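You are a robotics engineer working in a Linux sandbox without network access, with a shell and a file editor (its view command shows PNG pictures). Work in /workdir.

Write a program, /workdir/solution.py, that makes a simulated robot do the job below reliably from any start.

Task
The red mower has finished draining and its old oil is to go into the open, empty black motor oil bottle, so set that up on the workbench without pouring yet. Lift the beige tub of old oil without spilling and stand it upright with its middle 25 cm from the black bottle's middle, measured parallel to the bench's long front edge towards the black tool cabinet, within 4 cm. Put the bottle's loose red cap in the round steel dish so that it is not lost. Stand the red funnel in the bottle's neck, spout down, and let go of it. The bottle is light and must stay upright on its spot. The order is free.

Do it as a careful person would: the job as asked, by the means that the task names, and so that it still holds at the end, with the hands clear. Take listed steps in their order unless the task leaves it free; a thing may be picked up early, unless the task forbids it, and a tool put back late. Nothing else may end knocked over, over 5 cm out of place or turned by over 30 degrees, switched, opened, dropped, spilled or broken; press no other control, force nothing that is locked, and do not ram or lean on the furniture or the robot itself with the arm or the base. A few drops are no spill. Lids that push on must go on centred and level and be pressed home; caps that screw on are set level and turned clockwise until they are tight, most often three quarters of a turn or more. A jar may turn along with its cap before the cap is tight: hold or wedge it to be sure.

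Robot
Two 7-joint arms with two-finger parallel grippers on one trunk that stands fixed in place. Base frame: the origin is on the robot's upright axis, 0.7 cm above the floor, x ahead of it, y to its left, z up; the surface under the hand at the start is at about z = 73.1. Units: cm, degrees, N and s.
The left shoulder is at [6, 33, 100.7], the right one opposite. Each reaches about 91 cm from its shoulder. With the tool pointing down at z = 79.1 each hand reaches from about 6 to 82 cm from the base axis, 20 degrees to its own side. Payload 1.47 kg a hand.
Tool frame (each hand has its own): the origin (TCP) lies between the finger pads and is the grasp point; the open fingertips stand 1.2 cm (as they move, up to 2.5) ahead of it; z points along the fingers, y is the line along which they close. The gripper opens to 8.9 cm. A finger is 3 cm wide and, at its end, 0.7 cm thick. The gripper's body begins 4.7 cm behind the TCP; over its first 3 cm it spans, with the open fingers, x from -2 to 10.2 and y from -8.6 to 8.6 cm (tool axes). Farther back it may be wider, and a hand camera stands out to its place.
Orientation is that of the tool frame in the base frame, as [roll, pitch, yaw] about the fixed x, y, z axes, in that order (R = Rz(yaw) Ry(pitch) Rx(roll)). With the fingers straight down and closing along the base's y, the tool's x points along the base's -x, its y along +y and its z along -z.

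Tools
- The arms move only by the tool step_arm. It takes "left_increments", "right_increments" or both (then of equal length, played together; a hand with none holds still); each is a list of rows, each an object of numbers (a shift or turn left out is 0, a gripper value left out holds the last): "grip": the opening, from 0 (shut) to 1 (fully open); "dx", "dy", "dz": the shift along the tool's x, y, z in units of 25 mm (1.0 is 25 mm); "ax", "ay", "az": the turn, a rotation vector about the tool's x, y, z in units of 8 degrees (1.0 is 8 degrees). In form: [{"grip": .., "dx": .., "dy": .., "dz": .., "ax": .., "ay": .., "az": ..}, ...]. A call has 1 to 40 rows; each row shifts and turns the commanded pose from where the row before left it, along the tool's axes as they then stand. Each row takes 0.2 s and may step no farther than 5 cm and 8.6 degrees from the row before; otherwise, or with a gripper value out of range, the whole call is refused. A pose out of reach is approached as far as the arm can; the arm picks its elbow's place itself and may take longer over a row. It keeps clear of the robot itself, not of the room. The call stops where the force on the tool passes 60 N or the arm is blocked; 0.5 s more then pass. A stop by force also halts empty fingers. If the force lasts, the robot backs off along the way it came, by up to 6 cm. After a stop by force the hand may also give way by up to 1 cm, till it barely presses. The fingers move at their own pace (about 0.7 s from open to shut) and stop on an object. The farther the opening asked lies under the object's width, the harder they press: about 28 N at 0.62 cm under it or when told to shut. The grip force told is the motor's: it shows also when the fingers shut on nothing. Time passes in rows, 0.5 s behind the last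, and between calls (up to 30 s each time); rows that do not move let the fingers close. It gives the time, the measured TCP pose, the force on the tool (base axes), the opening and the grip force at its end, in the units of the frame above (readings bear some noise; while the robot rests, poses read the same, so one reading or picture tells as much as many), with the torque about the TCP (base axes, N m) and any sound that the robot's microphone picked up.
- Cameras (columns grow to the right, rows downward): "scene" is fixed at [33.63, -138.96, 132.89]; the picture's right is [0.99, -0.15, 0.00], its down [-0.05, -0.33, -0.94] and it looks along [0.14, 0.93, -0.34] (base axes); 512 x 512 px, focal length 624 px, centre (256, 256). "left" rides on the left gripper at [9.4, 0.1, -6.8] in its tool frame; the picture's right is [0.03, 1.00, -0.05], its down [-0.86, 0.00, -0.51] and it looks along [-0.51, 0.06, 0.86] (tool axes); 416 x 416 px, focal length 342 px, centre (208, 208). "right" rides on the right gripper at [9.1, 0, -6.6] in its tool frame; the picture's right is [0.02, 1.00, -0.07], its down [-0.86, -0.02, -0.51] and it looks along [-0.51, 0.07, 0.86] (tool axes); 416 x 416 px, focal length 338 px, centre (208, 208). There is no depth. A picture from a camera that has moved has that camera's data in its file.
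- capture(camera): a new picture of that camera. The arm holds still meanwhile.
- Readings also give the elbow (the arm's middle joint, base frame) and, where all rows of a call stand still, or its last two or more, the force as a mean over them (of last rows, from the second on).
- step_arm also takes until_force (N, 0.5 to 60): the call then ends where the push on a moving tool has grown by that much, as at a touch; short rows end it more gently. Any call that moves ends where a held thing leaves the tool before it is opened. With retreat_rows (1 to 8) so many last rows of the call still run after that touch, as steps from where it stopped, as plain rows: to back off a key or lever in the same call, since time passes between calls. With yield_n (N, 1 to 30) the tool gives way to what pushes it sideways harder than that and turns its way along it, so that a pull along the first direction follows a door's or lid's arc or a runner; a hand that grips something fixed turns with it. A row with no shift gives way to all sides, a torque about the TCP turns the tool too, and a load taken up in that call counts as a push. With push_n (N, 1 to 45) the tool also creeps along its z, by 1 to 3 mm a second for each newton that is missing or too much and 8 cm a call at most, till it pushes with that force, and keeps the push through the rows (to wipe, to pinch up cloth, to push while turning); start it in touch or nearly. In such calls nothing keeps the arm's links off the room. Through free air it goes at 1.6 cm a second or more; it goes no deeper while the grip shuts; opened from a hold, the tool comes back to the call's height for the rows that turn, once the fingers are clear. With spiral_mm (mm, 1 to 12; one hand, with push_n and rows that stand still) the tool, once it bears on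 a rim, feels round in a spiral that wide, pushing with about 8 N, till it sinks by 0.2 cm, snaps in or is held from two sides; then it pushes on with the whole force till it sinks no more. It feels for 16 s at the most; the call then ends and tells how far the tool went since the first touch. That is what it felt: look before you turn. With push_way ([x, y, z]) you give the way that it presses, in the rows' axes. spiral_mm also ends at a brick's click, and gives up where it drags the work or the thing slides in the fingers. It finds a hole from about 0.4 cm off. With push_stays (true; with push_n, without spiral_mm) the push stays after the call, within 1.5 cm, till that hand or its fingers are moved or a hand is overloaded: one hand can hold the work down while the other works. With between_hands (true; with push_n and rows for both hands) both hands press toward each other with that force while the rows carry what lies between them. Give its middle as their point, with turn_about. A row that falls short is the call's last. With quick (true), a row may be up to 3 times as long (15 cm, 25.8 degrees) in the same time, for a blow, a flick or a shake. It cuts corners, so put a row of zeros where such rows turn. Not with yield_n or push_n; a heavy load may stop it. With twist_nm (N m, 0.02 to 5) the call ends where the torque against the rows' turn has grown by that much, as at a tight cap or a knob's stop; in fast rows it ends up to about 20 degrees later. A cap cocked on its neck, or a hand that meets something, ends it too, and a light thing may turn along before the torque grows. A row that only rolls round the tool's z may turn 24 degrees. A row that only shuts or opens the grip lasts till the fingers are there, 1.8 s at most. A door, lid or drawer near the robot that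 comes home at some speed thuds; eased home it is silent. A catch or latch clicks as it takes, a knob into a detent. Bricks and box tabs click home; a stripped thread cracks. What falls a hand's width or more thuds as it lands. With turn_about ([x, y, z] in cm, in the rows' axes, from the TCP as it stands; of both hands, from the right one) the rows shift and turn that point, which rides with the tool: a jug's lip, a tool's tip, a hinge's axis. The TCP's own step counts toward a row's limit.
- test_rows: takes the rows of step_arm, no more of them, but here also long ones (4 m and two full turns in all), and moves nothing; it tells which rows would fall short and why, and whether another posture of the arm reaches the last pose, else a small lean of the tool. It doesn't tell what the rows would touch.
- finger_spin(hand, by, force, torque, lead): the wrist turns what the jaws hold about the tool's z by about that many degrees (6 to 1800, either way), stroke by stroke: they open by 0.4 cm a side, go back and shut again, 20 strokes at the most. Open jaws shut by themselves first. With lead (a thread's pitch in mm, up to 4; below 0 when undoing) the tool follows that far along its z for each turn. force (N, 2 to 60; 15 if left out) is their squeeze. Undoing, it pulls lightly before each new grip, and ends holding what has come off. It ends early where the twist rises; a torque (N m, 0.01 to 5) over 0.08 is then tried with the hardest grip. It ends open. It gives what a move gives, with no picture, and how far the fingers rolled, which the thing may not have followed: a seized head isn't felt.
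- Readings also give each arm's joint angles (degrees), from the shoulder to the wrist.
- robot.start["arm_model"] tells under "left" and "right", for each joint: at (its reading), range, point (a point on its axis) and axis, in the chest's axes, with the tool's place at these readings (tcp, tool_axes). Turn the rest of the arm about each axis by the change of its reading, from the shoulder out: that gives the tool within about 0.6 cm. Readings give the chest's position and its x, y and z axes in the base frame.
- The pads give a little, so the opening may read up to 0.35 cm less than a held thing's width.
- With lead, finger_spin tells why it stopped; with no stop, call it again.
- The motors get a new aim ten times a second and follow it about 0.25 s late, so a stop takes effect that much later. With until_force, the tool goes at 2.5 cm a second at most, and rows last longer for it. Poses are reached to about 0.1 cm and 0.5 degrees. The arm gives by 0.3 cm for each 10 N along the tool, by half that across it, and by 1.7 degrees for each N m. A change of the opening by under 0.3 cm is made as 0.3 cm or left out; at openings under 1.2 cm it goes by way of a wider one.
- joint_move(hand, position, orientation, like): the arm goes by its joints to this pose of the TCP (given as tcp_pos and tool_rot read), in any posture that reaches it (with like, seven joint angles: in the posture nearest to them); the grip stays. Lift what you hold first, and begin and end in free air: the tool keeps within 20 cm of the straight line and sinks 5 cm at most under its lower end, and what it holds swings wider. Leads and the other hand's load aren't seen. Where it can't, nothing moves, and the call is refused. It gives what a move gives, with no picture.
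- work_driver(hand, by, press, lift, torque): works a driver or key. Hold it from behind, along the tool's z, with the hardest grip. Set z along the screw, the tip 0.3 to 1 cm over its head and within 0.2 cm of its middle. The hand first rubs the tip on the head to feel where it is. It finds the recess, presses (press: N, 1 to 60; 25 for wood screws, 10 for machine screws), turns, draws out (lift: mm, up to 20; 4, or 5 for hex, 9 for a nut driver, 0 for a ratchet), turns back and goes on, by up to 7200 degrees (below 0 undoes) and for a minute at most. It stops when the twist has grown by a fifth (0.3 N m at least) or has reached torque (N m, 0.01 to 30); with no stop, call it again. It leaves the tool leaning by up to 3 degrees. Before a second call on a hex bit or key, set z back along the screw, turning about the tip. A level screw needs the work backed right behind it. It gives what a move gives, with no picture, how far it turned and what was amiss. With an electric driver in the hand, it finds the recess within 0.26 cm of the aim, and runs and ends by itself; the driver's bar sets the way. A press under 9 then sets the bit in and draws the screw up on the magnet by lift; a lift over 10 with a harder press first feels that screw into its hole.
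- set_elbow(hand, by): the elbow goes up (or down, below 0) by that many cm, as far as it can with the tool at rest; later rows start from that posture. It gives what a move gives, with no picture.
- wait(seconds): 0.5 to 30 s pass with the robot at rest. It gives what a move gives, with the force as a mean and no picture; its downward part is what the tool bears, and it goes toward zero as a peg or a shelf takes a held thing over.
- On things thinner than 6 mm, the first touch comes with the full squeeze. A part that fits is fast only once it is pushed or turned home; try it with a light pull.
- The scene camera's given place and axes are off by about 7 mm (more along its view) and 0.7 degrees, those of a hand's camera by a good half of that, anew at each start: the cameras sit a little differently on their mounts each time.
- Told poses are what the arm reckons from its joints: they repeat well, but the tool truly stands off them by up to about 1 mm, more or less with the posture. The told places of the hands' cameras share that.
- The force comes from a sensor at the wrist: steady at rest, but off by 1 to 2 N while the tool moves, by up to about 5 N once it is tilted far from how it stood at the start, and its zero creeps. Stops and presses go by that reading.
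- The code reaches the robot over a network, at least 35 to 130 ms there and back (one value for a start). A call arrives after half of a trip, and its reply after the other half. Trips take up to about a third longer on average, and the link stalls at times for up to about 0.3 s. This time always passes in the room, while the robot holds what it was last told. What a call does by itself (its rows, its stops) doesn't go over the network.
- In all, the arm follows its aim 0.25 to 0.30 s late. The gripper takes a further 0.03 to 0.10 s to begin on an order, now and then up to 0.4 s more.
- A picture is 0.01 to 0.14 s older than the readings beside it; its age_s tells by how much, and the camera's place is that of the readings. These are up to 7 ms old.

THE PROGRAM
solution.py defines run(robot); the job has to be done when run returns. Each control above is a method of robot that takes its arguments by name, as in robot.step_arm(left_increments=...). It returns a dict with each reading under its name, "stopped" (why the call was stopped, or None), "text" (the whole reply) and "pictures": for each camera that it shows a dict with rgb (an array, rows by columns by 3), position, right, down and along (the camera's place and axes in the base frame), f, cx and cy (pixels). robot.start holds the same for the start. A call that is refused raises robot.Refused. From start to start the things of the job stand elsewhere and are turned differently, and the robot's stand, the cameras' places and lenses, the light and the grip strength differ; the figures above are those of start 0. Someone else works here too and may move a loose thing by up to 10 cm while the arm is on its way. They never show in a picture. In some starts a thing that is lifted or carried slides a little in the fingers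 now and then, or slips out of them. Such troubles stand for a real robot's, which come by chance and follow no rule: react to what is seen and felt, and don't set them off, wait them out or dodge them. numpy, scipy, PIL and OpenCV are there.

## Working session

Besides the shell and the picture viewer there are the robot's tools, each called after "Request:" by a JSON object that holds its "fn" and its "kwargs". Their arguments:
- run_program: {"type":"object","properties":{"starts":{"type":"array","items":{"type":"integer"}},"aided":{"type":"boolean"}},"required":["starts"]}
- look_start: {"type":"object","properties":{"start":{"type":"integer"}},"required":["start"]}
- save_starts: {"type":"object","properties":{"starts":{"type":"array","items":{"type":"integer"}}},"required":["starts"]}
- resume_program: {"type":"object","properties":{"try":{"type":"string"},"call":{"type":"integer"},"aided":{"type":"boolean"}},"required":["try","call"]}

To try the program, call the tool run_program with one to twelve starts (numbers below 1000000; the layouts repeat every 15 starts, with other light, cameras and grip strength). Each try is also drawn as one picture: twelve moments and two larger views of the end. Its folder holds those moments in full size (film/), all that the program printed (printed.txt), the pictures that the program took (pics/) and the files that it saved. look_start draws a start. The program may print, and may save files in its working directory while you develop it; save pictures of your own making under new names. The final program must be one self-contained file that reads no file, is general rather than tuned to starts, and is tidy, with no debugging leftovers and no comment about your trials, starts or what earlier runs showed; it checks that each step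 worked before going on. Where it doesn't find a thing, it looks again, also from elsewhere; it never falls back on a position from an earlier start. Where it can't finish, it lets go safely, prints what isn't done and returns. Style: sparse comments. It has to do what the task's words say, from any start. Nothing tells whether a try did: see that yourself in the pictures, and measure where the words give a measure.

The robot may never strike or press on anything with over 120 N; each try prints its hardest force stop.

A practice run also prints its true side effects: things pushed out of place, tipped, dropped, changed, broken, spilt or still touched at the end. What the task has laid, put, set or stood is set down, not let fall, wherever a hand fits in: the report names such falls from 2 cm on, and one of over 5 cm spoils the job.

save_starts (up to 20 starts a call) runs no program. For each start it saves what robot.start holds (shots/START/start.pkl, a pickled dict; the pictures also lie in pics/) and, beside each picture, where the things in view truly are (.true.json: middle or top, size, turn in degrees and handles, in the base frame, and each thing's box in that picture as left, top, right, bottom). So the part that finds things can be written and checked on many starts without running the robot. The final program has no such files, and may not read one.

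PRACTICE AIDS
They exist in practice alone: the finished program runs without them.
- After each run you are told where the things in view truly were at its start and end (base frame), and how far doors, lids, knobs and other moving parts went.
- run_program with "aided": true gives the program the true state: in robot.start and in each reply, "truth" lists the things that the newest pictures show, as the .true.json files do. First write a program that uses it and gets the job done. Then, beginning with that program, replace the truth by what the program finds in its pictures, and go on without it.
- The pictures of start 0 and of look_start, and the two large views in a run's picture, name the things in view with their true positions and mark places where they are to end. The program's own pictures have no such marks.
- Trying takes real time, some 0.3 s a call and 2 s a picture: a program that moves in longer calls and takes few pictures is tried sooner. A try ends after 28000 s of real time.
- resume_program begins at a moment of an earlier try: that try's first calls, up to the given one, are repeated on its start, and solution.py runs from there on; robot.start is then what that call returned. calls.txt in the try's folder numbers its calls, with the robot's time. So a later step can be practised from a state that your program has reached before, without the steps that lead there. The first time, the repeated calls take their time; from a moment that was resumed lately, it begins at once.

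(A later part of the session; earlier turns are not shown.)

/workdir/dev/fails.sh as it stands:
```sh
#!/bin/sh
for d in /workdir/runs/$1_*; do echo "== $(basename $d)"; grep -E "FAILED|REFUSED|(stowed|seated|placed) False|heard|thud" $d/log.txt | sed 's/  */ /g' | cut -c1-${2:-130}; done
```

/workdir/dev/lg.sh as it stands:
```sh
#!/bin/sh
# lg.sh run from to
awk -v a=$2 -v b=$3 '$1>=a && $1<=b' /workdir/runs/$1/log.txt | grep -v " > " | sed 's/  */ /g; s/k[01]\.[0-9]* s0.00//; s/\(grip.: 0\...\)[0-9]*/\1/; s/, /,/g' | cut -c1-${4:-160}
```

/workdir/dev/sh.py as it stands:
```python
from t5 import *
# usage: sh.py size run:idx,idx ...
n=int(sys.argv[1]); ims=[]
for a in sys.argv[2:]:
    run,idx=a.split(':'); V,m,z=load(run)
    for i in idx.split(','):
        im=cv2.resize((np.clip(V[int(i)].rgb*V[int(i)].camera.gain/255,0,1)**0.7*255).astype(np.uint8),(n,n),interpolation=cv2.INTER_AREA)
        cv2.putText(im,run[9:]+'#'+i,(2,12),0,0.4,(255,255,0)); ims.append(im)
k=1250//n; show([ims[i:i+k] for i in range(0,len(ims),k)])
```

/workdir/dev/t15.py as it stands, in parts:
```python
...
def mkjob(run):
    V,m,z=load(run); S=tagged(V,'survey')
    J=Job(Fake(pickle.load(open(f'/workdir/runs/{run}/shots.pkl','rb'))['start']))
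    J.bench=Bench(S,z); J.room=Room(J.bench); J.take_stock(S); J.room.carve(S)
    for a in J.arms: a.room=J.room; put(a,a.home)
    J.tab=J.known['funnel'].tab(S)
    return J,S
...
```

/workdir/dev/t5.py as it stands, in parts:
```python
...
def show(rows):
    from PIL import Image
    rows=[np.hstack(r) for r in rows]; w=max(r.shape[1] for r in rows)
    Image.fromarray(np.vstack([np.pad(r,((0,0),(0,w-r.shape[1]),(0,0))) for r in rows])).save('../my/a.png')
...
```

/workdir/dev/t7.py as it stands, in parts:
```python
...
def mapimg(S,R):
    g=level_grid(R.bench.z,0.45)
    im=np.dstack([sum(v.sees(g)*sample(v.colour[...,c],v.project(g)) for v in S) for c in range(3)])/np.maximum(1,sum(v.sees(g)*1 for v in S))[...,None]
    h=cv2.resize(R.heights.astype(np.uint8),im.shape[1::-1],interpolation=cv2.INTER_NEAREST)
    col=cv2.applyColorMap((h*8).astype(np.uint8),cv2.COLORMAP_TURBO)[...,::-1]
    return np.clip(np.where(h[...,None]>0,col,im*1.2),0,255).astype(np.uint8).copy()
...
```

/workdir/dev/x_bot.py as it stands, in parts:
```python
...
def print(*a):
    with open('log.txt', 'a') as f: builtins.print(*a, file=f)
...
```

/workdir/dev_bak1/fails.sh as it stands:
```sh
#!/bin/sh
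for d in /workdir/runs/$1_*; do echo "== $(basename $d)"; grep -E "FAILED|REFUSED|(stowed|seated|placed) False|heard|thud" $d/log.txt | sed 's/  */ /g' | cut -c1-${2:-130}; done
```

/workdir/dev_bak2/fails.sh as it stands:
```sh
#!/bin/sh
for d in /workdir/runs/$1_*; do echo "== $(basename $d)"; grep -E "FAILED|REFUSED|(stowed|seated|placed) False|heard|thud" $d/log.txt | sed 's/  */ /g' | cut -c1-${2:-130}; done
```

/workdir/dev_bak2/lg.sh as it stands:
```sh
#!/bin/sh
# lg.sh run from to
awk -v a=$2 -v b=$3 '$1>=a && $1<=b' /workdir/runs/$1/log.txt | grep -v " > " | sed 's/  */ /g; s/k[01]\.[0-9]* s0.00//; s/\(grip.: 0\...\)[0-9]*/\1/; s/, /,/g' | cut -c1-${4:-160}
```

Request:
{"fn": "run_program", "kwargs": {"starts": [124,125,126,127,128,129,130,131,132,133,134,135], "aided": true}}

```text
start 124: the program ran to its end; ended at 251 s after 146 calls; force stops 0; side effects: none; picture: runs/022_start124/film.png
truly, at the start (base frame, cm): funnel middle [34.4, -17.5, 79.8], turned -167.0 degrees; motor oil bottle middle [42.6, -2.0, 84.6], turned -89.0 degrees; jack stand middle [85.5, 15.7, 85.6], turned -109.0 degrees; lid middle [28.8, 7.4, 74.7], turned -86.0 degrees; steel parts dish middle [51.9, 30.8, 75.7], turned -135.0 degrees; plastic tub middle [71.2, -16.5, 77.9], turned -107.0 degrees; workbench top top [55.7, -30.3, 73.7], turned -89.0 degrees
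truly, at the end (base frame, cm): funnel middle [42.6, -3.0, 95.8], turned -89.0 degrees; motor oil bottle middle [42.6, -2.0, 84.6], turned -89.0 degrees; jack stand middle [85.5, 15.7, 85.6], turned -109.0 degrees; lid middle [52.0, 30.7, 76.1], turned -86.0 degrees; steel parts dish middle [51.9, 30.8, 75.7], turned -135.0 degrees; plastic tub middle [42.6, -27.4, 77.9], turned -108.0 degrees; workbench top top [55.7, -30.3, 73.7], turned -89.0 degrees; paint can middle [35.1, -48.6, 81.4], turned -137.0 degrees
truly, parts that move: red mower rear right wheel turns from 0 (shut) to 360 (open) degrees: -0 at the start, -0 to -0 on the way, -0 at the end; jack stand post slides from 0 (shut) to 129 (open) mm: 25.4 at the start, 25.4 to 25.4 on the way, 25.4 at the end; jack stand release lever turns from 0 (shut) to 48 (open) degrees: -0 at the start, -0 to -0 on the way, -0 at the end; red mower front right wheel turns from 0 (shut) to 360 (open) degrees: -0 at the start, -0 to -0 on the way, -0 at the end; red mower trailing shield turns from 0 (shut) to 80 (open) degrees: -0 at the start, -0 to -0 on the way, -0 at the end

start 125: the program ran to its end; ended at 311 s after 175 calls; force stops 0; side effects: none; picture: runs/022_start125/film.png
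truly, at the start (base frame, cm): funnel middle [52.2, -11.2, 81.1], turned 135.0 degrees; motor oil bottle middle [45.7, 6.0, 85.9], turned -87.0 degrees; jack stand middle [85.3, 23.5, 87.0], turned -107.0 degrees; lid middle [30.1, 12.1, 76.1], turned -85.0 degrees; steel parts dish middle [41.1, 44.7, 77.1], turned -165.0 degrees; plastic tub middle [70.8, -10.6, 79.4], turned -101.0 degrees; workbench top top [57.6, -23.8, 75.0], turned -87.0 degrees
truly, at the end (base frame, cm): funnel middle [44.7, 6.0, 97.3], turned 177.0 degrees; motor oil bottle middle [45.7, 6.0, 85.9], turned -87.0 degrees; jack stand middle [85.3, 23.5, 87.0], turned -107.0 degrees; lid middle [40.9, 44.7, 77.5], turned -86.0 degrees; steel parts dish middle [41.1, 44.7, 77.1], turned -165.0 degrees; plastic tub middle [46.8, -19.1, 79.4], turned -100.0 degrees; workbench top top [57.6, -23.8, 75.0], turned -87.0 degrees
truly, parts that move: jack stand post slides from 0 (shut) to 129 (open) mm: 25.4 at the start, 25.4 to 25.4 on the way, 25.4 at the end; jack stand release lever turns from 0 (shut) to 48 (open) degrees: -0 at the start, -0 to -0 on the way, -0 at the end; red mower front right wheel turns from 0 (shut) to 360 (open) degrees: -0 at the start, -0 to -0 on the way, -0 at the end; red mower crankshaft hub turns from 0 (shut) to 360 (open) degrees: 0 at the start, 0 to 0 on the way, 0 at the end

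start 126: the program ran to its end; ended at 245 s after 143 calls; force stops 0; side effects: none; picture: runs/022_start126/film.png
truly, at the start (base frame, cm): funnel middle [48.8, -27.8, 84.1], turned 84.0 degrees; motor oil bottle middle [56.2, 8.7, 89.1], turned -84.0 degrees; jack stand middle [86.4, 27.9, 90.2], turned -104.0 degrees; lid middle [28.5, 13.9, 78.8], turned -87.0 degrees; steel parts dish middle [29.6, 34.3, 79.8], turned -47.0 degrees; plastic tub middle [72.3, -7.8, 82.1], turned -93.0 degrees; workbench top top [59.9, -23.0, 77.7], turned -84.0 degrees
truly, at the end (base frame, cm): funnel middle [57.1, 9.3, 100.9], turned 36.0 degrees; motor oil bottle middle [56.2, 8.7, 89.1], turned -84.0 degrees; jack stand middle [86.4, 27.9, 90.2], turned -104.0 degrees; lid middle [29.5, 34.4, 80.2], turned -87.0 degrees; steel parts dish middle [29.6, 34.3, 79.8], turned -47.0 degrees; plastic tub middle [58.8, -16.1, 82.1], turned -94.0 degrees; workbench top top [59.9, -23.0, 77.7], turned -84.0 degrees; kitchen roll middle [52.1, 39.8, 89.4], turned 5.0 degrees; red mower rear right wheel middle [85.2, 34.6, 121.4], turned to -0.0 degrees (shut 0.0, open 360.0)
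truly, parts that move: red mower rear right wheel turns from 0 (shut) to 360 (open) degrees: -0 at the start, -0 to -0 on the way, -0 at the end; jack stand post slides from 0 (shut) to 135 (open) mm: 26.6 at the start, 26.6 to 26.6 on the way, 26.6 at the end; jack stand release lever turns from 0 (shut) to 48 (open) degrees: -0 at the start, -0 to -0 on the way, -0 at the end; red mower front right wheel turns from 0 (shut) to 360 (open) degrees: -0 at the start, -0 to -0 on the way, -0 at the end

start 127: the program ran to its end; ended at 260 s after 151 calls; force stops 0; side effects: none; picture: runs/022_start127/film.png
truly, at the start (base frame, cm): funnel middle [29.7, -17.1, 79.4], turned 158.0 degrees; motor oil bottle middle [61.9, 2.0, 84.2], turned -94.0 degrees; jack stand middle [89.9, 16.4, 85.3], turned -114.0 degrees; lid middle [32.5, 11.6, 74.4], turned -99.0 degrees; steel parts dish middle [48.2, 36.2, 75.4], turned -134.0 degrees; plastic tub middle [71.8, -14.5, 77.6], turned -106.0 degrees; workbench top top [56.7, -27.0, 73.3], turned -94.0 degrees
truly, at the end (base frame, cm): funnel middle [62.2, 1.0, 95.6], turned -72.0 degrees; motor oil bottle middle [61.9, 2.0, 84.2], turned -94.0 degrees; jack stand middle [89.9, 16.4, 85.3], turned -114.0 degrees; lid middle [48.3, 36.1, 75.8], turned -98.0 degrees; steel parts dish middle [48.2, 36.2, 75.4], turned -134.0 degrees; plastic tub middle [60.4, -23.1, 77.6], turned -109.0 degrees; workbench top top [56.7, -27.0, 73.3], turned -94.0 degrees
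truly, parts that move: red mower rear right wheel turns from 0 (shut) to 360 (open) degrees: -0 at the start, -0 to -0 on the way, -0 at the end; red mower front right wheel turns from 0 (shut) to 360 (open) degrees: -0 at the start, -0 to -0 on the way, -0 at the end; jack stand release lever turns from 0 (shut) to 48 (open) degrees: -0 at the start, -0 to -0 on the way, -0 at the end; jack stand post slides from 0 (shut) to 129 (open) mm: 25.3 at the start, 25.3 to 25.3 on the way, 25.3 at the end; red mower crankshaft hub turns from 0 (shut) to 360 (open) degrees: -0 at the start, -0 to -0 on the way, -0 at the end

start 128: the program ran to its end; ended at 279 s after 157 calls; force stops 0; side effects: none; picture: runs/022_start128/film.png
truly, at the start (base frame, cm): funnel middle [39.1, -26.6, 80.6], turned 157.0 degrees; motor oil bottle middle [49.0, 1.3, 85.4], turned -88.0 degrees; jack stand middle [86.7, 17.9, 86.4], turned -108.0 degrees; lid middle [31.1, 7.6, 75.6], turned -94.0 degrees; steel parts dish middle [32.3, 37.6, 76.5], turned -161.0 degrees; plastic tub middle [71.0, -15.9, 78.8], turned -97.0 degrees; workbench top top [57.6, -28.5, 74.5], turned -88.0 degrees
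truly, at the end (base frame, cm): funnel middle [48.3, 2.0, 96.7], turned 136.0 degrees; motor oil bottle middle [49.0, 1.3, 85.4], turned -88.0 degrees; jack stand middle [86.7, 17.9, 86.4], turned -108.0 degrees; lid middle [32.4, 37.3, 76.9], turned -94.0 degrees; steel parts dish middle [32.3, 37.6, 76.5], turned -161.0 degrees; plastic tub middle [49.6, -23.7, 78.8], turned -99.0 degrees; workbench top top [57.6, -28.5, 74.5], turned -88.0 degrees
truly, parts that move: red mower rear right wheel turns from 0 (shut) to 360 (open) degrees: -0 at the start, -0 to -0 on the way, -0 at the end; jack stand post slides from 0 (shut) to 129 (open) mm: 25.4 at the start, 25.4 to 25.4 on the way, 25.4 at the end; jack stand release lever turns from 0 (shut) to 48 (open) degrees: -0 at the start, -0 to -0 on the way, -0 at the end; red mower front right wheel turns from 0 (shut) to 360 (open) degrees: -0 at the start, -0 to -0 on the way, -0 at the end

start 129: the program ran to its end; ended at 241 s after 146 calls; force stops 0; side effects: none; picture: runs/022_start129/film.png
truly, at the start (base frame, cm): funnel middle [27.2, -34.8, 80.4], turned -79.0 degrees; motor oil bottle middle [54.2, 9.2, 85.2], turned -89.0 degrees; jack stand middle [83.7, 24.4, 86.2], turned -109.0 degrees; lid middle [28.3, 14.0, 75.3], turned -87.0 degrees; steel parts dish middle [36.9, 2.9, 76.3], turned 25.0 degrees; plastic tub middle [69.3, -8.5, 78.8], turned -104.0 degrees; workbench top top [54.6, -21.9, 74.3], turned -89.0 degrees; lid middle [40.8, -49.5, 91.1], turned 131.0 degrees
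truly, at the end (base frame, cm): funnel middle [54.7, 8.4, 96.4], turned -59.0 degrees; motor oil bottle middle [54.2, 9.2, 85.2], turned -89.0 degrees; jack stand middle [83.7, 24.4, 86.2], turned -109.0 degrees; lid middle [37.4, 2.8, 76.7], turned -87.0 degrees; steel parts dish middle [36.9, 2.9, 76.3], turned 25.0 degrees; plastic tub middle [54.4, -16.0, 78.8], turned -104.0 degrees; workbench top top [54.6, -21.9, 74.3], turned -89.0 degrees; lid middle [40.8, -49.5, 91.1], turned 131.0 degrees; lid middle [49.7, 32.4, 89.2], turned -96.0 degrees; spray can middle [40.8, -49.5, 83.0], turned 131.0 degrees; red mower rear right wheel middle [83.1, 30.8, 115.9], turned to 0.0 degrees (shut 0.0, open 360.0)
truly, parts that move: red mower rear right wheel turns from 0 (shut) to 360 (open) degrees: 0 at the start, 0 to 0 on the way, 0 at the end; red mower front right wheel turns from 0 (shut) to 360 (open) degrees: 0 at the start, 0 to 0 on the way, 0 at the end; jack stand post slides from 0 (shut) to 129 (open) mm: 25.4 at the start, 25.4 to 25.4 on the way, 25.4 at the end; jack stand release lever turns from 0 (shut) to 48 (open) degrees: -0 at the start, -0 to -0 on the way, -0 at the end; red mower oil drain boss slides from 0 (shut) to 0 (open) mm: 0 at the start, 0 to 0 on the way, 0 at the end; red mower crankshaft hub turns from 0 (shut) to 360 (open) degrees: -0 at the start, -0 to -0 on the way, -0 at the end

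start 130: the program ran to its end; ended at 342 s after 198 calls; force stops 0; side effects: none; picture: runs/022_start130/film.png
truly, at the start (base frame, cm): funnel middle [61.1, -26.7, 81.9], turned -55.0 degrees; motor oil bottle middle [53.2, -1.3, 86.8], turned -84.0 degrees; jack stand middle [96.2, 18.7, 87.9], turned -104.0 degrees; lid middle [40.2, 4.7, 76.7], turned -84.0 degrees; steel parts dish middle [63.9, 26.6, 77.7], turned 129.0 degrees; plastic tub middle [83.9, -16.7, 80.2], turned -101.0 degrees; workbench top top [70.1, -30.9, 75.6], turned -84.0 degrees
truly, at the end (base frame, cm): funnel middle [53.6, -0.2, 98.4], turned 76.0 degrees; motor oil bottle middle [53.4, -1.1, 86.8], turned -84.0 degrees; jack stand middle [96.2, 18.7, 87.9], turned -104.0 degrees; lid middle [64.3, 26.7, 78.1], turned -84.0 degrees; steel parts dish middle [63.9, 26.6, 77.7], turned 129.0 degrees; plastic tub middle [56.2, -26.6, 80.2], turned -103.0 degrees; workbench top top [70.1, -30.9, 75.6], turned -84.0 degrees
truly, parts that move: red mower rear right wheel turns from 0 (shut) to 360 (open) degrees: -0 at the start, -0 to -0 on the way, -0 at the end; jack stand post slides from 0 (shut) to 132 (open) mm: 26 at the start, 26 to 26 on the way, 26 at the end; red mower front right wheel turns from 0 (shut) to 360 (open) degrees: -0 at the start, -0 to -0 on the way, -0 at the end; jack stand release lever turns from 0 (shut) to 48 (open) degrees: -0 at the start, -0 to -0 on the way, -0 at the end

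start 131: the program ran to its end; ended at 237 s after 145 calls; force stops 0; side effects: none; picture: runs/022_start131/film.png
truly, at the start (base frame, cm): funnel middle [37.4, -8.7, 81.5], turned 92.0 degrees; motor oil bottle middle [55.4, 1.8, 86.4], turned -89.0 degrees; jack stand middle [86.0, 20.2, 87.5], turned -109.0 degrees; lid middle [28.5, 10.1, 76.3], turned -90.0 degrees; steel parts dish middle [45.3, 35.2, 77.3], turned -171.0 degrees; plastic tub middle [71.4, -13.2, 79.8], turned -95.0 degrees; workbench top top [56.2, -27.3, 75.2], turned -89.0 degrees
truly, at the end (base frame, cm): funnel middle [56.4, 1.8, 97.9], turned 2.0 degrees; motor oil bottle middle [55.4, 1.8, 86.4], turned -89.0 degrees; jack stand middle [86.0, 20.2, 87.5], turned -109.0 degrees; lid middle [45.8, 35.3, 77.7], turned -90.0 degrees; steel parts dish middle [45.3, 35.2, 77.3], turned -171.0 degrees; plastic tub middle [55.8, -23.3, 79.8], turned -97.0 degrees; workbench top top [56.2, -27.3, 75.2], turned -89.0 degrees; paint can middle [42.1, -44.4, 83.1], turned 170.0 degrees; lid middle [65.4, 34.8, 90.5], turned -125.0 degrees
truly, parts that move: red mower rear right wheel turns from 0 (shut) to 360 (open) degrees: -0 at the start, -0 to -0 on the way, -0 at the end; jack stand post slides from 0 (shut) to 132 (open) mm: 26 at the start, 26 to 26 on the way, 26 at the end; jack stand release lever turns from 0 (shut) to 48 (open) degrees: -0 at the start, -0 to -0 on the way, -0 at the end; red mower front right wheel turns from 0 (shut) to 360 (open) degrees: -0 at the start, -0 to -0 on the way, -0 at the end; red mower crankshaft hub turns from 0 (shut) to 360 (open) degrees: 0 at the start, 0 to 0 on the way, 0 at the end

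start 132: the program ran to its end; ended at 1146 s after 658 calls; force stops 0; side effects: funnel on the floor; picture: runs/022_start132/film.png
truly, at the start (base frame, cm): funnel middle [35.2, -14.4, 79.9], turned 8.0 degrees; motor oil bottle middle [44.1, 6.0, 84.7], turned -88.0 degrees; jack stand middle [90.4, 23.0, 85.8], turned -108.0 degrees; lid middle [33.6, 12.5, 74.9], turned -84.0 degrees; steel parts dish middle [54.4, 27.6, 75.9], turned 91.0 degrees; plastic tub middle [74.1, -9.0, 78.1], turned -91.0 degrees; workbench top top [61.8, -23.4, 73.9], turned -88.0 degrees; lid middle [57.1, -3.6, 88.7], turned -144.0 degrees
truly, at the end (base frame, cm): motor oil bottle middle [44.1, 6.0, 84.7], turned -88.0 degrees; jack stand middle [90.4, 23.0, 85.8], turned -108.0 degrees; lid middle [54.6, 27.3, 76.3], turned -84.0 degrees; steel parts dish middle [54.4, 27.6, 75.9], turned 91.0 degrees; plastic tub middle [74.1, -9.0, 78.1], turned -91.0 degrees; workbench top top [61.8, -23.4, 73.9], turned -88.0 degrees; lid middle [49.7, 47.6, 88.7], turned 121.0 degrees; chain lube can middle [49.7, 47.6, 81.7], turned 121.0 degrees
truly, parts that move: red mower rear right wheel turns from 0 (shut) to 360 (open) degrees: -0 at the start, -0 to -0 on the way, -0 at the end; red mower front right wheel turns from 0 (shut) to 360 (open) degrees: -0 at the start, -0 to -0 on the way, -0 at the end; jack stand release lever turns from 0 (shut) to 48 (open) degrees: -0 at the start, -0 to -0 on the way, -0 at the end; jack stand post slides from 0 (shut) to 129 (open) mm: 25.3 at the start, 25.3 to 25.3 on the way, 25.3 at the end; red mower oil drain boss slides from 0 (shut) to 0 (open) mm: 0 at the start, 0 to 0 on the way, 0 at the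 end
Not done: the funnel does not stand in the bottle: the funnel was not found
Not done: the tub does not stand at its place: there is no room to handle the tub

start 133: the program ran to its end; ended at 288 s after 154 calls; force stops 0; side effects: none; picture: runs/022_start133/film.png
truly, at the start (base frame, cm): funnel middle [31.7, -21.4, 82.9], turned -44.0 degrees; motor oil bottle middle [61.6, 15.2, 87.8], turned -83.0 degrees; jack stand middle [85.6, 32.7, 88.9], turned -103.0 degrees; lid middle [29.7, 17.7, 77.7], turned -83.0 degrees; steel parts dish middle [41.7, 47.8, 78.7], turned 142.0 degrees; plastic tub middle [73.1, -1.9, 81.0], turned -95.0 degrees; workbench top top [60.2, -17.3, 76.6], turned -83.0 degrees
truly, at the end (base frame, cm): funnel middle [62.4, 15.8, 99.3], turned 37.0 degrees; motor oil bottle middle [61.7, 15.2, 87.8], turned -83.0 degrees; jack stand middle [85.6, 32.7, 88.9], turned -103.0 degrees; lid middle [41.8, 47.6, 79.1], turned -83.0 degrees; steel parts dish middle [41.8, 47.9, 78.7], turned 142.0 degrees; plastic tub middle [64.6, -9.7, 81.0], turned -96.0 degrees; workbench top top [60.2, -17.3, 76.6], turned -83.0 degrees; red mower rear right wheel middle [84.3, 39.2, 119.3], turned to -0.0 degrees (shut 0.0, open 360.0)
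truly, parts that move: red mower rear right wheel turns from 0 (shut) to 360 (open) degrees: -0 at the start, -0 to -0 on the way, -0 at the end; jack stand post slides from 0 (shut) to 132 (open) mm: 26 at the start, 26 to 26 on the way, 26 at the end; jack stand release lever turns from 0 (shut) to 48 (open) degrees: -0 at the start, -0 to -0 on the way, -0 at the end; red mower front right wheel turns from 0 (shut) to 360 (open) degrees: -0 at the start, -0 to -0 on the way, -0 at the end; red mower primer bulb slides from 0 (shut) to 7 (open) mm: -0 at the start, -0 to -0 on the way, -0 at the end

start 134: the program ran to its end; ended at 255 s after 144 calls; force stops 0; side effects: none; picture: runs/022_start134/film.png
truly, at the start (base frame, cm): funnel middle [54.0, -34.1, 83.2], turned -152.0 degrees; motor oil bottle middle [57.9, 7.5, 88.1], turned -88.0 degrees; jack stand middle [98.5, 23.9, 89.2], turned -108.0 degrees; lid middle [41.9, 12.7, 78.0], turned -92.0 degrees; steel parts dish middle [49.8, 28.8, 79.0], turned 89.0 degrees; plastic tub middle [82.5, -9.2, 81.5], turned -103.0 degrees; workbench top top [69.3, -23.9, 76.9], turned -88.0 degrees
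truly, at the end (base frame, cm): funnel middle [57.4, 8.3, 99.6], turned 124.0 degrees; motor oil bottle middle [58.0, 7.5, 88.1], turned -87.0 degrees; jack stand middle [98.5, 23.9, 89.2], turned -108.0 degrees; lid middle [50.3, 28.9, 79.4], turned -92.0 degrees; steel parts dish middle [49.8, 28.8, 79.0], turned 89.0 degrees; plastic tub middle [58.7, -16.7, 81.5], turned -99.0 degrees; workbench top top [69.3, -23.9, 76.9], turned -88.0 degrees; lid middle [70.6, 35.5, 92.2], turned -61.0 degrees
truly, parts that move: jack stand release lever turns from 0 (shut) to 48 (open) degrees: -0 at the start, -0 to -0 on the way, -0 at the end; jack stand post slides from 0 (shut) to 132 (open) mm: 26 at the start, 26 to 26 on the way, 26 at the end; red mower rear right wheel turns from 0 (shut) to 360 (open) degrees: -0 at the start, -0 to -0 on the way, -0 at the end; red mower front right wheel turns from 0 (shut) to 360 (open) degrees: -0 at the start, -0 to -0 on the way, -0 at the end; red mower crankshaft hub turns from 0 (shut) to 360 (open) degrees: 0 at the start, 0 to 0 on the way, 0 at the end

start 135: the program ran to its end; ended at 260 s after 146 calls; force stops 0; side effects: none; picture: runs/022_start135/film.png
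truly, at the start (base frame, cm): funnel middle [39.2, -40.2, 79.2], turned -25.0 degrees; motor oil bottle middle [47.8, -8.6, 84.0], turned -96.0 degrees; jack stand middle [90.0, 3.4, 85.0], turned -116.0 degrees; lid middle [33.5, 2.7, 74.2], turned -97.0 degrees; steel parts dish middle [37.7, 17.9, 75.2], turned 158.0 degrees; plastic tub middle [71.4, -26.0, 77.5], turned -112.0 degrees; workbench top top [55.2, -38.5, 73.1], turned -96.0 degrees
truly, at the end (base frame, cm): funnel middle [48.7, -8.7, 95.2], turned -6.0 degrees; motor oil bottle middle [47.8, -8.6, 84.0], turned -96.0 degrees; jack stand middle [90.0, 3.4, 85.0], turned -116.0 degrees; lid middle [37.9, 17.7, 75.6], turned -97.0 degrees; steel parts dish middle [37.7, 17.9, 75.2], turned 158.0 degrees; plastic tub middle [44.6, -33.7, 77.5], turned -111.0 degrees; workbench top top [55.2, -38.5, 73.1], turned -96.0 degrees
truly, parts that move: red mower rear right wheel turns from 0 (shut) to 360 (open) degrees: -0 at the start, -0 to -0 on the way, -0 at the end; red mower front right wheel turns from 0 (shut) to 360 (open) degrees: -0 at the start, -0 to -0 on the way, -0 at the end; jack stand release lever turns from 0 (shut) to 48 (open) degrees: -0 at the start, -0 to -0 on the way, -0 at the end; jack stand post slides from 0 (shut) to 128 (open) mm: 25.3 at the start, 25.3 to 25.3 on the way, 25.3 at the end; red mower primer bulb slides from 0 (shut) to 7 (open) mm: -0 at the start, -0 to -0 on the way, -0 at the end
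```

```bash
cd /workdir/dev; sh fails.sh 022; grep -c "insert False" ../runs/022_*/log.txt | cut -d: -f2 | tr '\n' ' '
```

```text
== 022_start124
== 022_start125
 76 133.1 FAILED seat_funnel it slipped out of the fingers
 78 136.0 < funnel_seated False 0.0s 
== 022_start126
== 022_start127
== 022_start128
== 022_start129
== 022_start130
 60 101.3 FAILED stow_cap there is no clear way for the load
 63 109.7 < cap_stowed False 0.0s 
 97 161.8 FAILED pick there is no room to handle the cap
117 198.8 FAILED seat_funnel it slipped out of the fingers
119 201.6 < funnel_seated False 0.0s 
== 022_start131
== 022_start132
 69 120.7 FAILED seat_funnel it slipped out of the fingers
 71 123.5 < funnel_seated False 0.0s 
103 186.7 FAILED seat_funnel it slipped out of the fingers
105 189.1 ~ step_ r 4 [39.63, -18.32, 95.7] F [0.0, 0.9, 0.3] o 3.01 q [13, -40, 14, 164, 5, 26, -75] {'heard': 'thud, thud'}
105 189.1 < funnel_seated False 0.0s 
149 258.6 FAILED locate the funnel was not found
149 258.6 < funnel_seated False 0.0s 
191 325.0 FAILED locate the funnel was not found
191 325.0 < funnel_seated False 0.0s 
233 393.2 FAILED locate the funnel was not found
233 393.2 < funnel_seated False 0.0s 
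275 458.8 FAILED locate the funnel was not found
275 458.8 < funnel_seated False 0.0s 
280 468.8 FAILED pick there is no room to handle the tub
285 482.4 < tub_placed False 0.5s 
290 489.8 FAILED pick there is no room to handle the tub
295 503.6 < tub_placed False 0.5s 
300 510.8 FAILED pick there is no room to handle the tub
305 524.3 < tub_placed False 0.5s 
310 532.5 FAILED pick there is no room to handle the tub
315 546.0 < tub_placed False 0.5s 
320 554.0 FAILED pick there is no room to handle the tub
325 568.5 < tub_placed False 0.5s 
330 576.4 FAILED pick there is no room to handle the tub
335 590.5 < tub_placed False 0.5s 
340 599.0 < funnel_seated False 0.0s 
382 663.4 FAILED locate the funnel was not found
382 663.4 < funnel_seated False 0.0s 
424 726.4 FAILED locate the funnel was not found
424 726.4 < funnel_seated False 0.0s 
466 795.3 FAILED locate the funnel was not found
466 795.3 < funnel_seated False 0.0s 
508 864.2 FAILED locate the funnel was not found
508 864.2 < funnel_seated False 0.0s 
550 930.6 FAILED locate the funnel was not found
550 930.6 < funnel_seated False 0.0s 
592 997.1 FAILED locate the funnel was not found
592 997.1 < funnel_seated False 0.0s 
597 1007.7 < tub_placed False 0.5s 
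602 1016.5 FAILED pick there is no room to handle the tub
607 1031.3 < tub_placed False 0.5s 
612 1039.4 FAILED pick there is no room to handle the tub
617 1053.1 < tub_placed False 0.5s 
622 1061.6 FAILED pick there is no room to handle the tub
627 1075.4 < tub_placed False 0.5s 
632 1084.2 FAILED pick there is no room to handle the tub
637 1098.7 < tub_placed False 0.5s 
642 1107.5 FAILED pick there is no room to handle the tub
647 1121.1 < tub_placed False 0.5s 
652 1128.6 FAILED pick there is no room to handle the tub
657 1142.4 < tub_placed False 0.5s 
== 022_start133
== 022_start134
== 022_start135
0 0 0 0 0 0 0 0 0 0 0 0 
```

```bash
cd /workdir/dev; sh lg.sh 022_start132 58 106 200 | sed 's/ q \[[^]]*\]//' | grep -E "Funnel|Grasp|STOP|FAILED|grip.: 0.0" | cut -c1-170; echo; sh lg.sh 022_start130 30 125 200 | sed 's/ q \[[^]]*\]//' | grep -E "Cap|Dish|Neck|Grasp|STOP|FAILED" | cut -c1-150; python3 - <<'E'
from t15 import *
ims=[]
for r in ('022_start132','021_start117','022_start130'):
    J,S=mkjob(r); print(r,J.bench.front,J.bench.inward); ims.append(cv2.resize(mapimg(S,J.room),None,fx=1.33,fy=1.33))
show([ims])
E
```

```text
 61 100.5 < note Funnel([ 34.23 -14.54 73.67] [-0. 0. 1.] k1.00 s0.92) 0.0s ('TRUE',[35.2,-14.4,79.9],0)
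 68 118.1 ~ step_ r {'grip': 0.0} [34.18,-13.9,84.09] F [0.0,0.2,0.1] o 1.76 
 68 118.1 < pick Grasp(right [ 34.12 -13.92 84.07] z[ 0.14 -0.78 -0.62] then=True) 1.4s 
 69 120.7 ~ step_ r 23 [40.48,-21.8,88.28] F [0.0,0.5,0.5] o 0.0 STOP stopped in row 11 (right hand): the held thing left the tool; the commanded pose is now th 
 69 120.7 FAILED seat_funnel it slipped out of the fingers
 69 120.7 < note Funnel([ 39.31 -15.14 77.55] [ 0.12 -0.68 0.72] ) 0.0s ('TRUE',[35.2,-14.4,79.9],0)
 82 142.5 < note Funnel([ 37.7 -12.15 73.7 ] [-0. 0. 1.] k1.00 s0.94) 0.0s ('TRUE',[38.6,-12.3,79.9],0)
 87 151.8 ~ step_ r {'grip': 0.0} [37.82,-12.77,84.11] F [0.1,0.2,0.2] o 1.73 
 87 151.8 < pick Grasp(right [ 37.81 -12.77 84.09] z[-0.14 0.78 -0.62] then=True) 1.3s 
 89 160.0 < note Funnel([ 49.44 -22.68 78.55] [-0.8 0.55 -0.24] ) 0.0s ('TRUE',[38.6,-12.3,79.9],0)
 96 170.5 < note Funnel([ 51.12 -17.21 79.11] [-0.9 0.18 -0.39] k1.00 s0.96) 0.0s ('TRUE',[46.0,-15.5,76.3],113)
102 183.7 ~ step_ r {'grip': 0.0} [48.34,-18.51,83.41] F [-0.1,0.5,1.5] o 0.88 
102 183.7 < pick Grasp(right [ 48.36 -18.51 83.51] z[-0.48 0.3 -0.82] then=True) 1.7s 
103 186.7 ~ step_ r 14 [43.54,-17.51,88.7] F [0.0,0.6,-0.1] o 0.0 STOP stopped in row 13 (right hand): the held thing left the tool; the commanded pose is now th 
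103 186.7 FAILED seat_funnel it slipped out of the fingers
103 186.7 < note Funnel([ 48.75 -16.64 85.81] [-0.11 0.02 -0.99] ) 0.0s ('TRUE',[46.0,-15.5,76.3],113)

 33 53.4 < note Dish([64.2 26.8 79.81] [0. 0. 1.] k1.01 s0.39) 0.0s ('TRUE',[63.9,26.6,77.7],0)
 37 57.7 < note Cap([40.19 4.76 76.74] [ 0. -0. 1.] k1.01 s0.95) 0.0s ('TRUE',[40.2,4.7,76.7],0)
 42 69.4 < pick Grasp(left [40.19 4.76 78.47] z[ 0. 0. -1.] then=False) 0.6s 
 60 101.3 < note Dish([ 77.6 -36.9 79.81] [0. 0. 1.] k1.01 s0.25) 0.0s ('TRUE',[63.9,26.6,77.7],0)
 60 101.3 FAILED stow_cap there is no clear way for the load
 61 106.9 ~ step_ l 21 [64.25,26.71,79.85] F [-0.5,-0.2,0.4] o 3.88 STOP stopped in row 17 (left hand): the force on the tool changed by as much as wa
 61 106.9 < note Cap([64.23 26.78 78.17] [ 0. -0. 1.] ) 0.0s ('TRUE',[64.2,26.8,82.2],0)
 93 156.5 < note Dish([63.5 26.4 79.81] [0. 0. 1.] k1.01 s0.34) 0.0s ('TRUE',[63.9,26.6,77.7],0)
 97 161.8 < note Cap([64.33 26.57 77.62] [0.46 0.87 0.19] k1.01 s0.80) 0.0s ('TRUE',[64.3,26.7,78.1],0)
 97 161.8 FAILED pick there is no room to handle the cap
101 168.0 < note Dish([63.6 26.5 79.81] [0. 0. 1.] k1.01 s0.49) 0.0s ('TRUE',[63.9,26.6,77.7],0)
101 168.0 < note Cap([63.6 26.1 78.57] [0.46 0.87 0.19] ) 0.0s ('TRUE',[64.3,26.7,78.1],0)
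106 176.1 < note Neck([53.23 -1.29 96.74] [-0. 0. 1.] k1.03 s1.00) 0.0s ('TRUE',[53.2,-1.3,86.8],0)
116 193.8 < pick Grasp(right [ 60.66 -25.21 86.41] z[-0.14 -0.78 -0.62] then=True) 2.1s 
117 198.8 ~ step_ r 23 [51.75,-37.33,82.8] F [-1.2,-0.1,0.1] o 0.0 STOP stopped in row 22 (right hand): the held thing left the tool; the commanded po
117 198.8 FAILED seat_funnel it slipped out of the fingers
022_start132 26.80000000000001 [1.   0.03 0.  ]
021_start117 26.80000000000001 [1.   0.03 0.  ]
022_start130 31.600000000000023 [0.99 0.1  0.  ]
```

View /workdir/my/a.png

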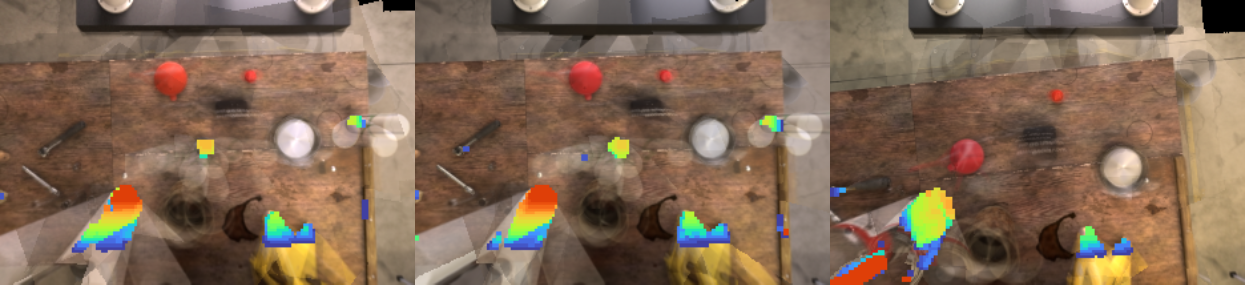

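```bash
cd /workdir/dev; sh lg.sh 022_start130 28 102 200 | grep "look" | awk '{printf "%s:%s%s ", $1,$5,$6}'; echo; python3 sh.py 250 022_start130:14,15,19,20,21,22,23,31,32,33; cat > x_exp4.py <<'E'

def run(robot):
    for k in range(8):
        for cam in ("scene",):
            t = robot.capture(camera=cam)["truth"]; t = t["things"] if isinstance(t, dict) else t
            builtins.print([(x["centre"], x["tilt"], x["yaw"]) for x in t if x["name"] == "funnel"], end=" ")
        time.sleep(0.15)
E
cat a_core.py x_bot.py x_exp4.py > ../solution.py
```

```text
29:r#13 31:l#14 33:l#15 35:l#16 37:l#17 40:l#18 44:l#19 46:r#20 48:r#21 50:r#22 52:r#23 54:r#24 56:r#25 58:r#26 60:r#27 67:l#28 69:l#29 71:l#30 73:l#31 75:l#32 77:l#33 79:l#34 81:r#35 83:r#36 85:r#37 87:r#38 89:r#39 91:r#40 93:r#41 95:l#42 97:l#43 99:l#44 101:l#45 
```

View /workdir/my/a.png

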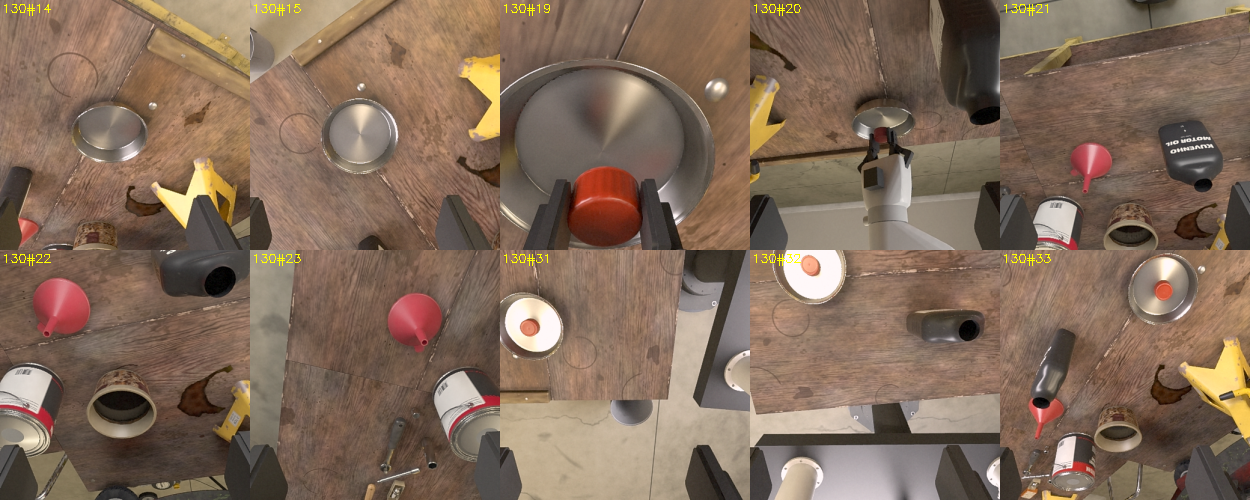

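Request:
{"fn": "resume_program", "kwargs": {"try": "022_start132", "call": 103, "aided": true}}

```text
start 132: the program ran to its end; ended at 188 s after 8 calls; force stops 0; side effects: funnel on the floor; picture: runs/023_start132/film.png
truly, at the start (base frame, cm): funnel middle [35.2, -14.4, 79.9], turned 8.0 degrees; motor oil bottle middle [44.1, 6.0, 84.7], turned -88.0 degrees; jack stand middle [90.4, 23.0, 85.8], turned -108.0 degrees; lid middle [33.6, 12.5, 74.9], turned -84.0 degrees; steel parts dish middle [54.4, 27.6, 75.9], turned 91.0 degrees; plastic tub middle [74.1, -9.0, 78.1], turned -91.0 degrees; workbench top top [61.8, -23.4, 73.9], turned -88.0 degrees; lid middle [57.1, -3.6, 88.7], turned -144.0 degrees
truly, at the end (base frame, cm): funnel middle [-18.8, -61.5, 3.7], turned 63.0 degrees; motor oil bottle middle [44.1, 6.0, 84.7], turned -88.0 degrees; jack stand middle [90.4, 23.0, 85.8], turned -108.0 degrees; lid middle [54.6, 27.3, 76.3], turned -84.0 degrees; steel parts dish middle [54.4, 27.6, 75.9], turned 91.0 degrees; plastic tub middle [74.1, -9.0, 78.1], turned -91.0 degrees; workbench top top [61.8, -23.4, 73.9], turned -88.0 degrees; lid middle [57.1, -3.6, 88.7], turned -144.0 degrees; chain lube can middle [57.1, -3.6, 81.7], turned -144.0 degrees; lid middle [49.7, 47.6, 88.7], turned 121.0 degrees; kitchen roll middle [76.7, -30.7, 85.1], turned -44.0 degrees; socket middle [63.3, -45.4, 75.2], turned -76.0 degrees; spark plug socket middle [70.8, -42.7, 78.9], turned -134.0 degrees; ratchet middle [54.1, -50.6, 75.3], turned -56.0 degrees; chain lube can middle [49.7, 47.6, 81.7], turned 121.0 degrees
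truly, parts that move: red mower rear right wheel turns from 0 (shut) to 360 (open) degrees: -0 at the start, -0 to -0 on the way, -0 at the end; red mower front right wheel turns from 0 (shut) to 360 (open) degrees: -0 at the start, -0 to -0 on the way, -0 at the end; jack stand release lever turns from 0 (shut) to 48 (open) degrees: -0 at the start, -0 to -0 on the way, -0 at the end; jack stand post slides from 0 (shut) to 129 (open) mm: 25.3 at the start, 25.3 to 25.3 on the way, 25.3 at the end
[([36.6, -18.5, 77.8], 113, 102.0)] [([33.0, -18.5, 77.4], 113, 155.0)] [([30.2, -17.2, 76.4], 112, 157.0)] [([24.4, -16.2, 73.5], 60, 1.0)] [([24.6, -17.8, 62.4], 59, 17.0)] [([23.2, -16.0, 14.5], 95, -96.0)] [([1.5, -42.7, 6.9], 87, -6.0)] [([-16.3, -58.6, 3.2], 109, 73.0)]
```

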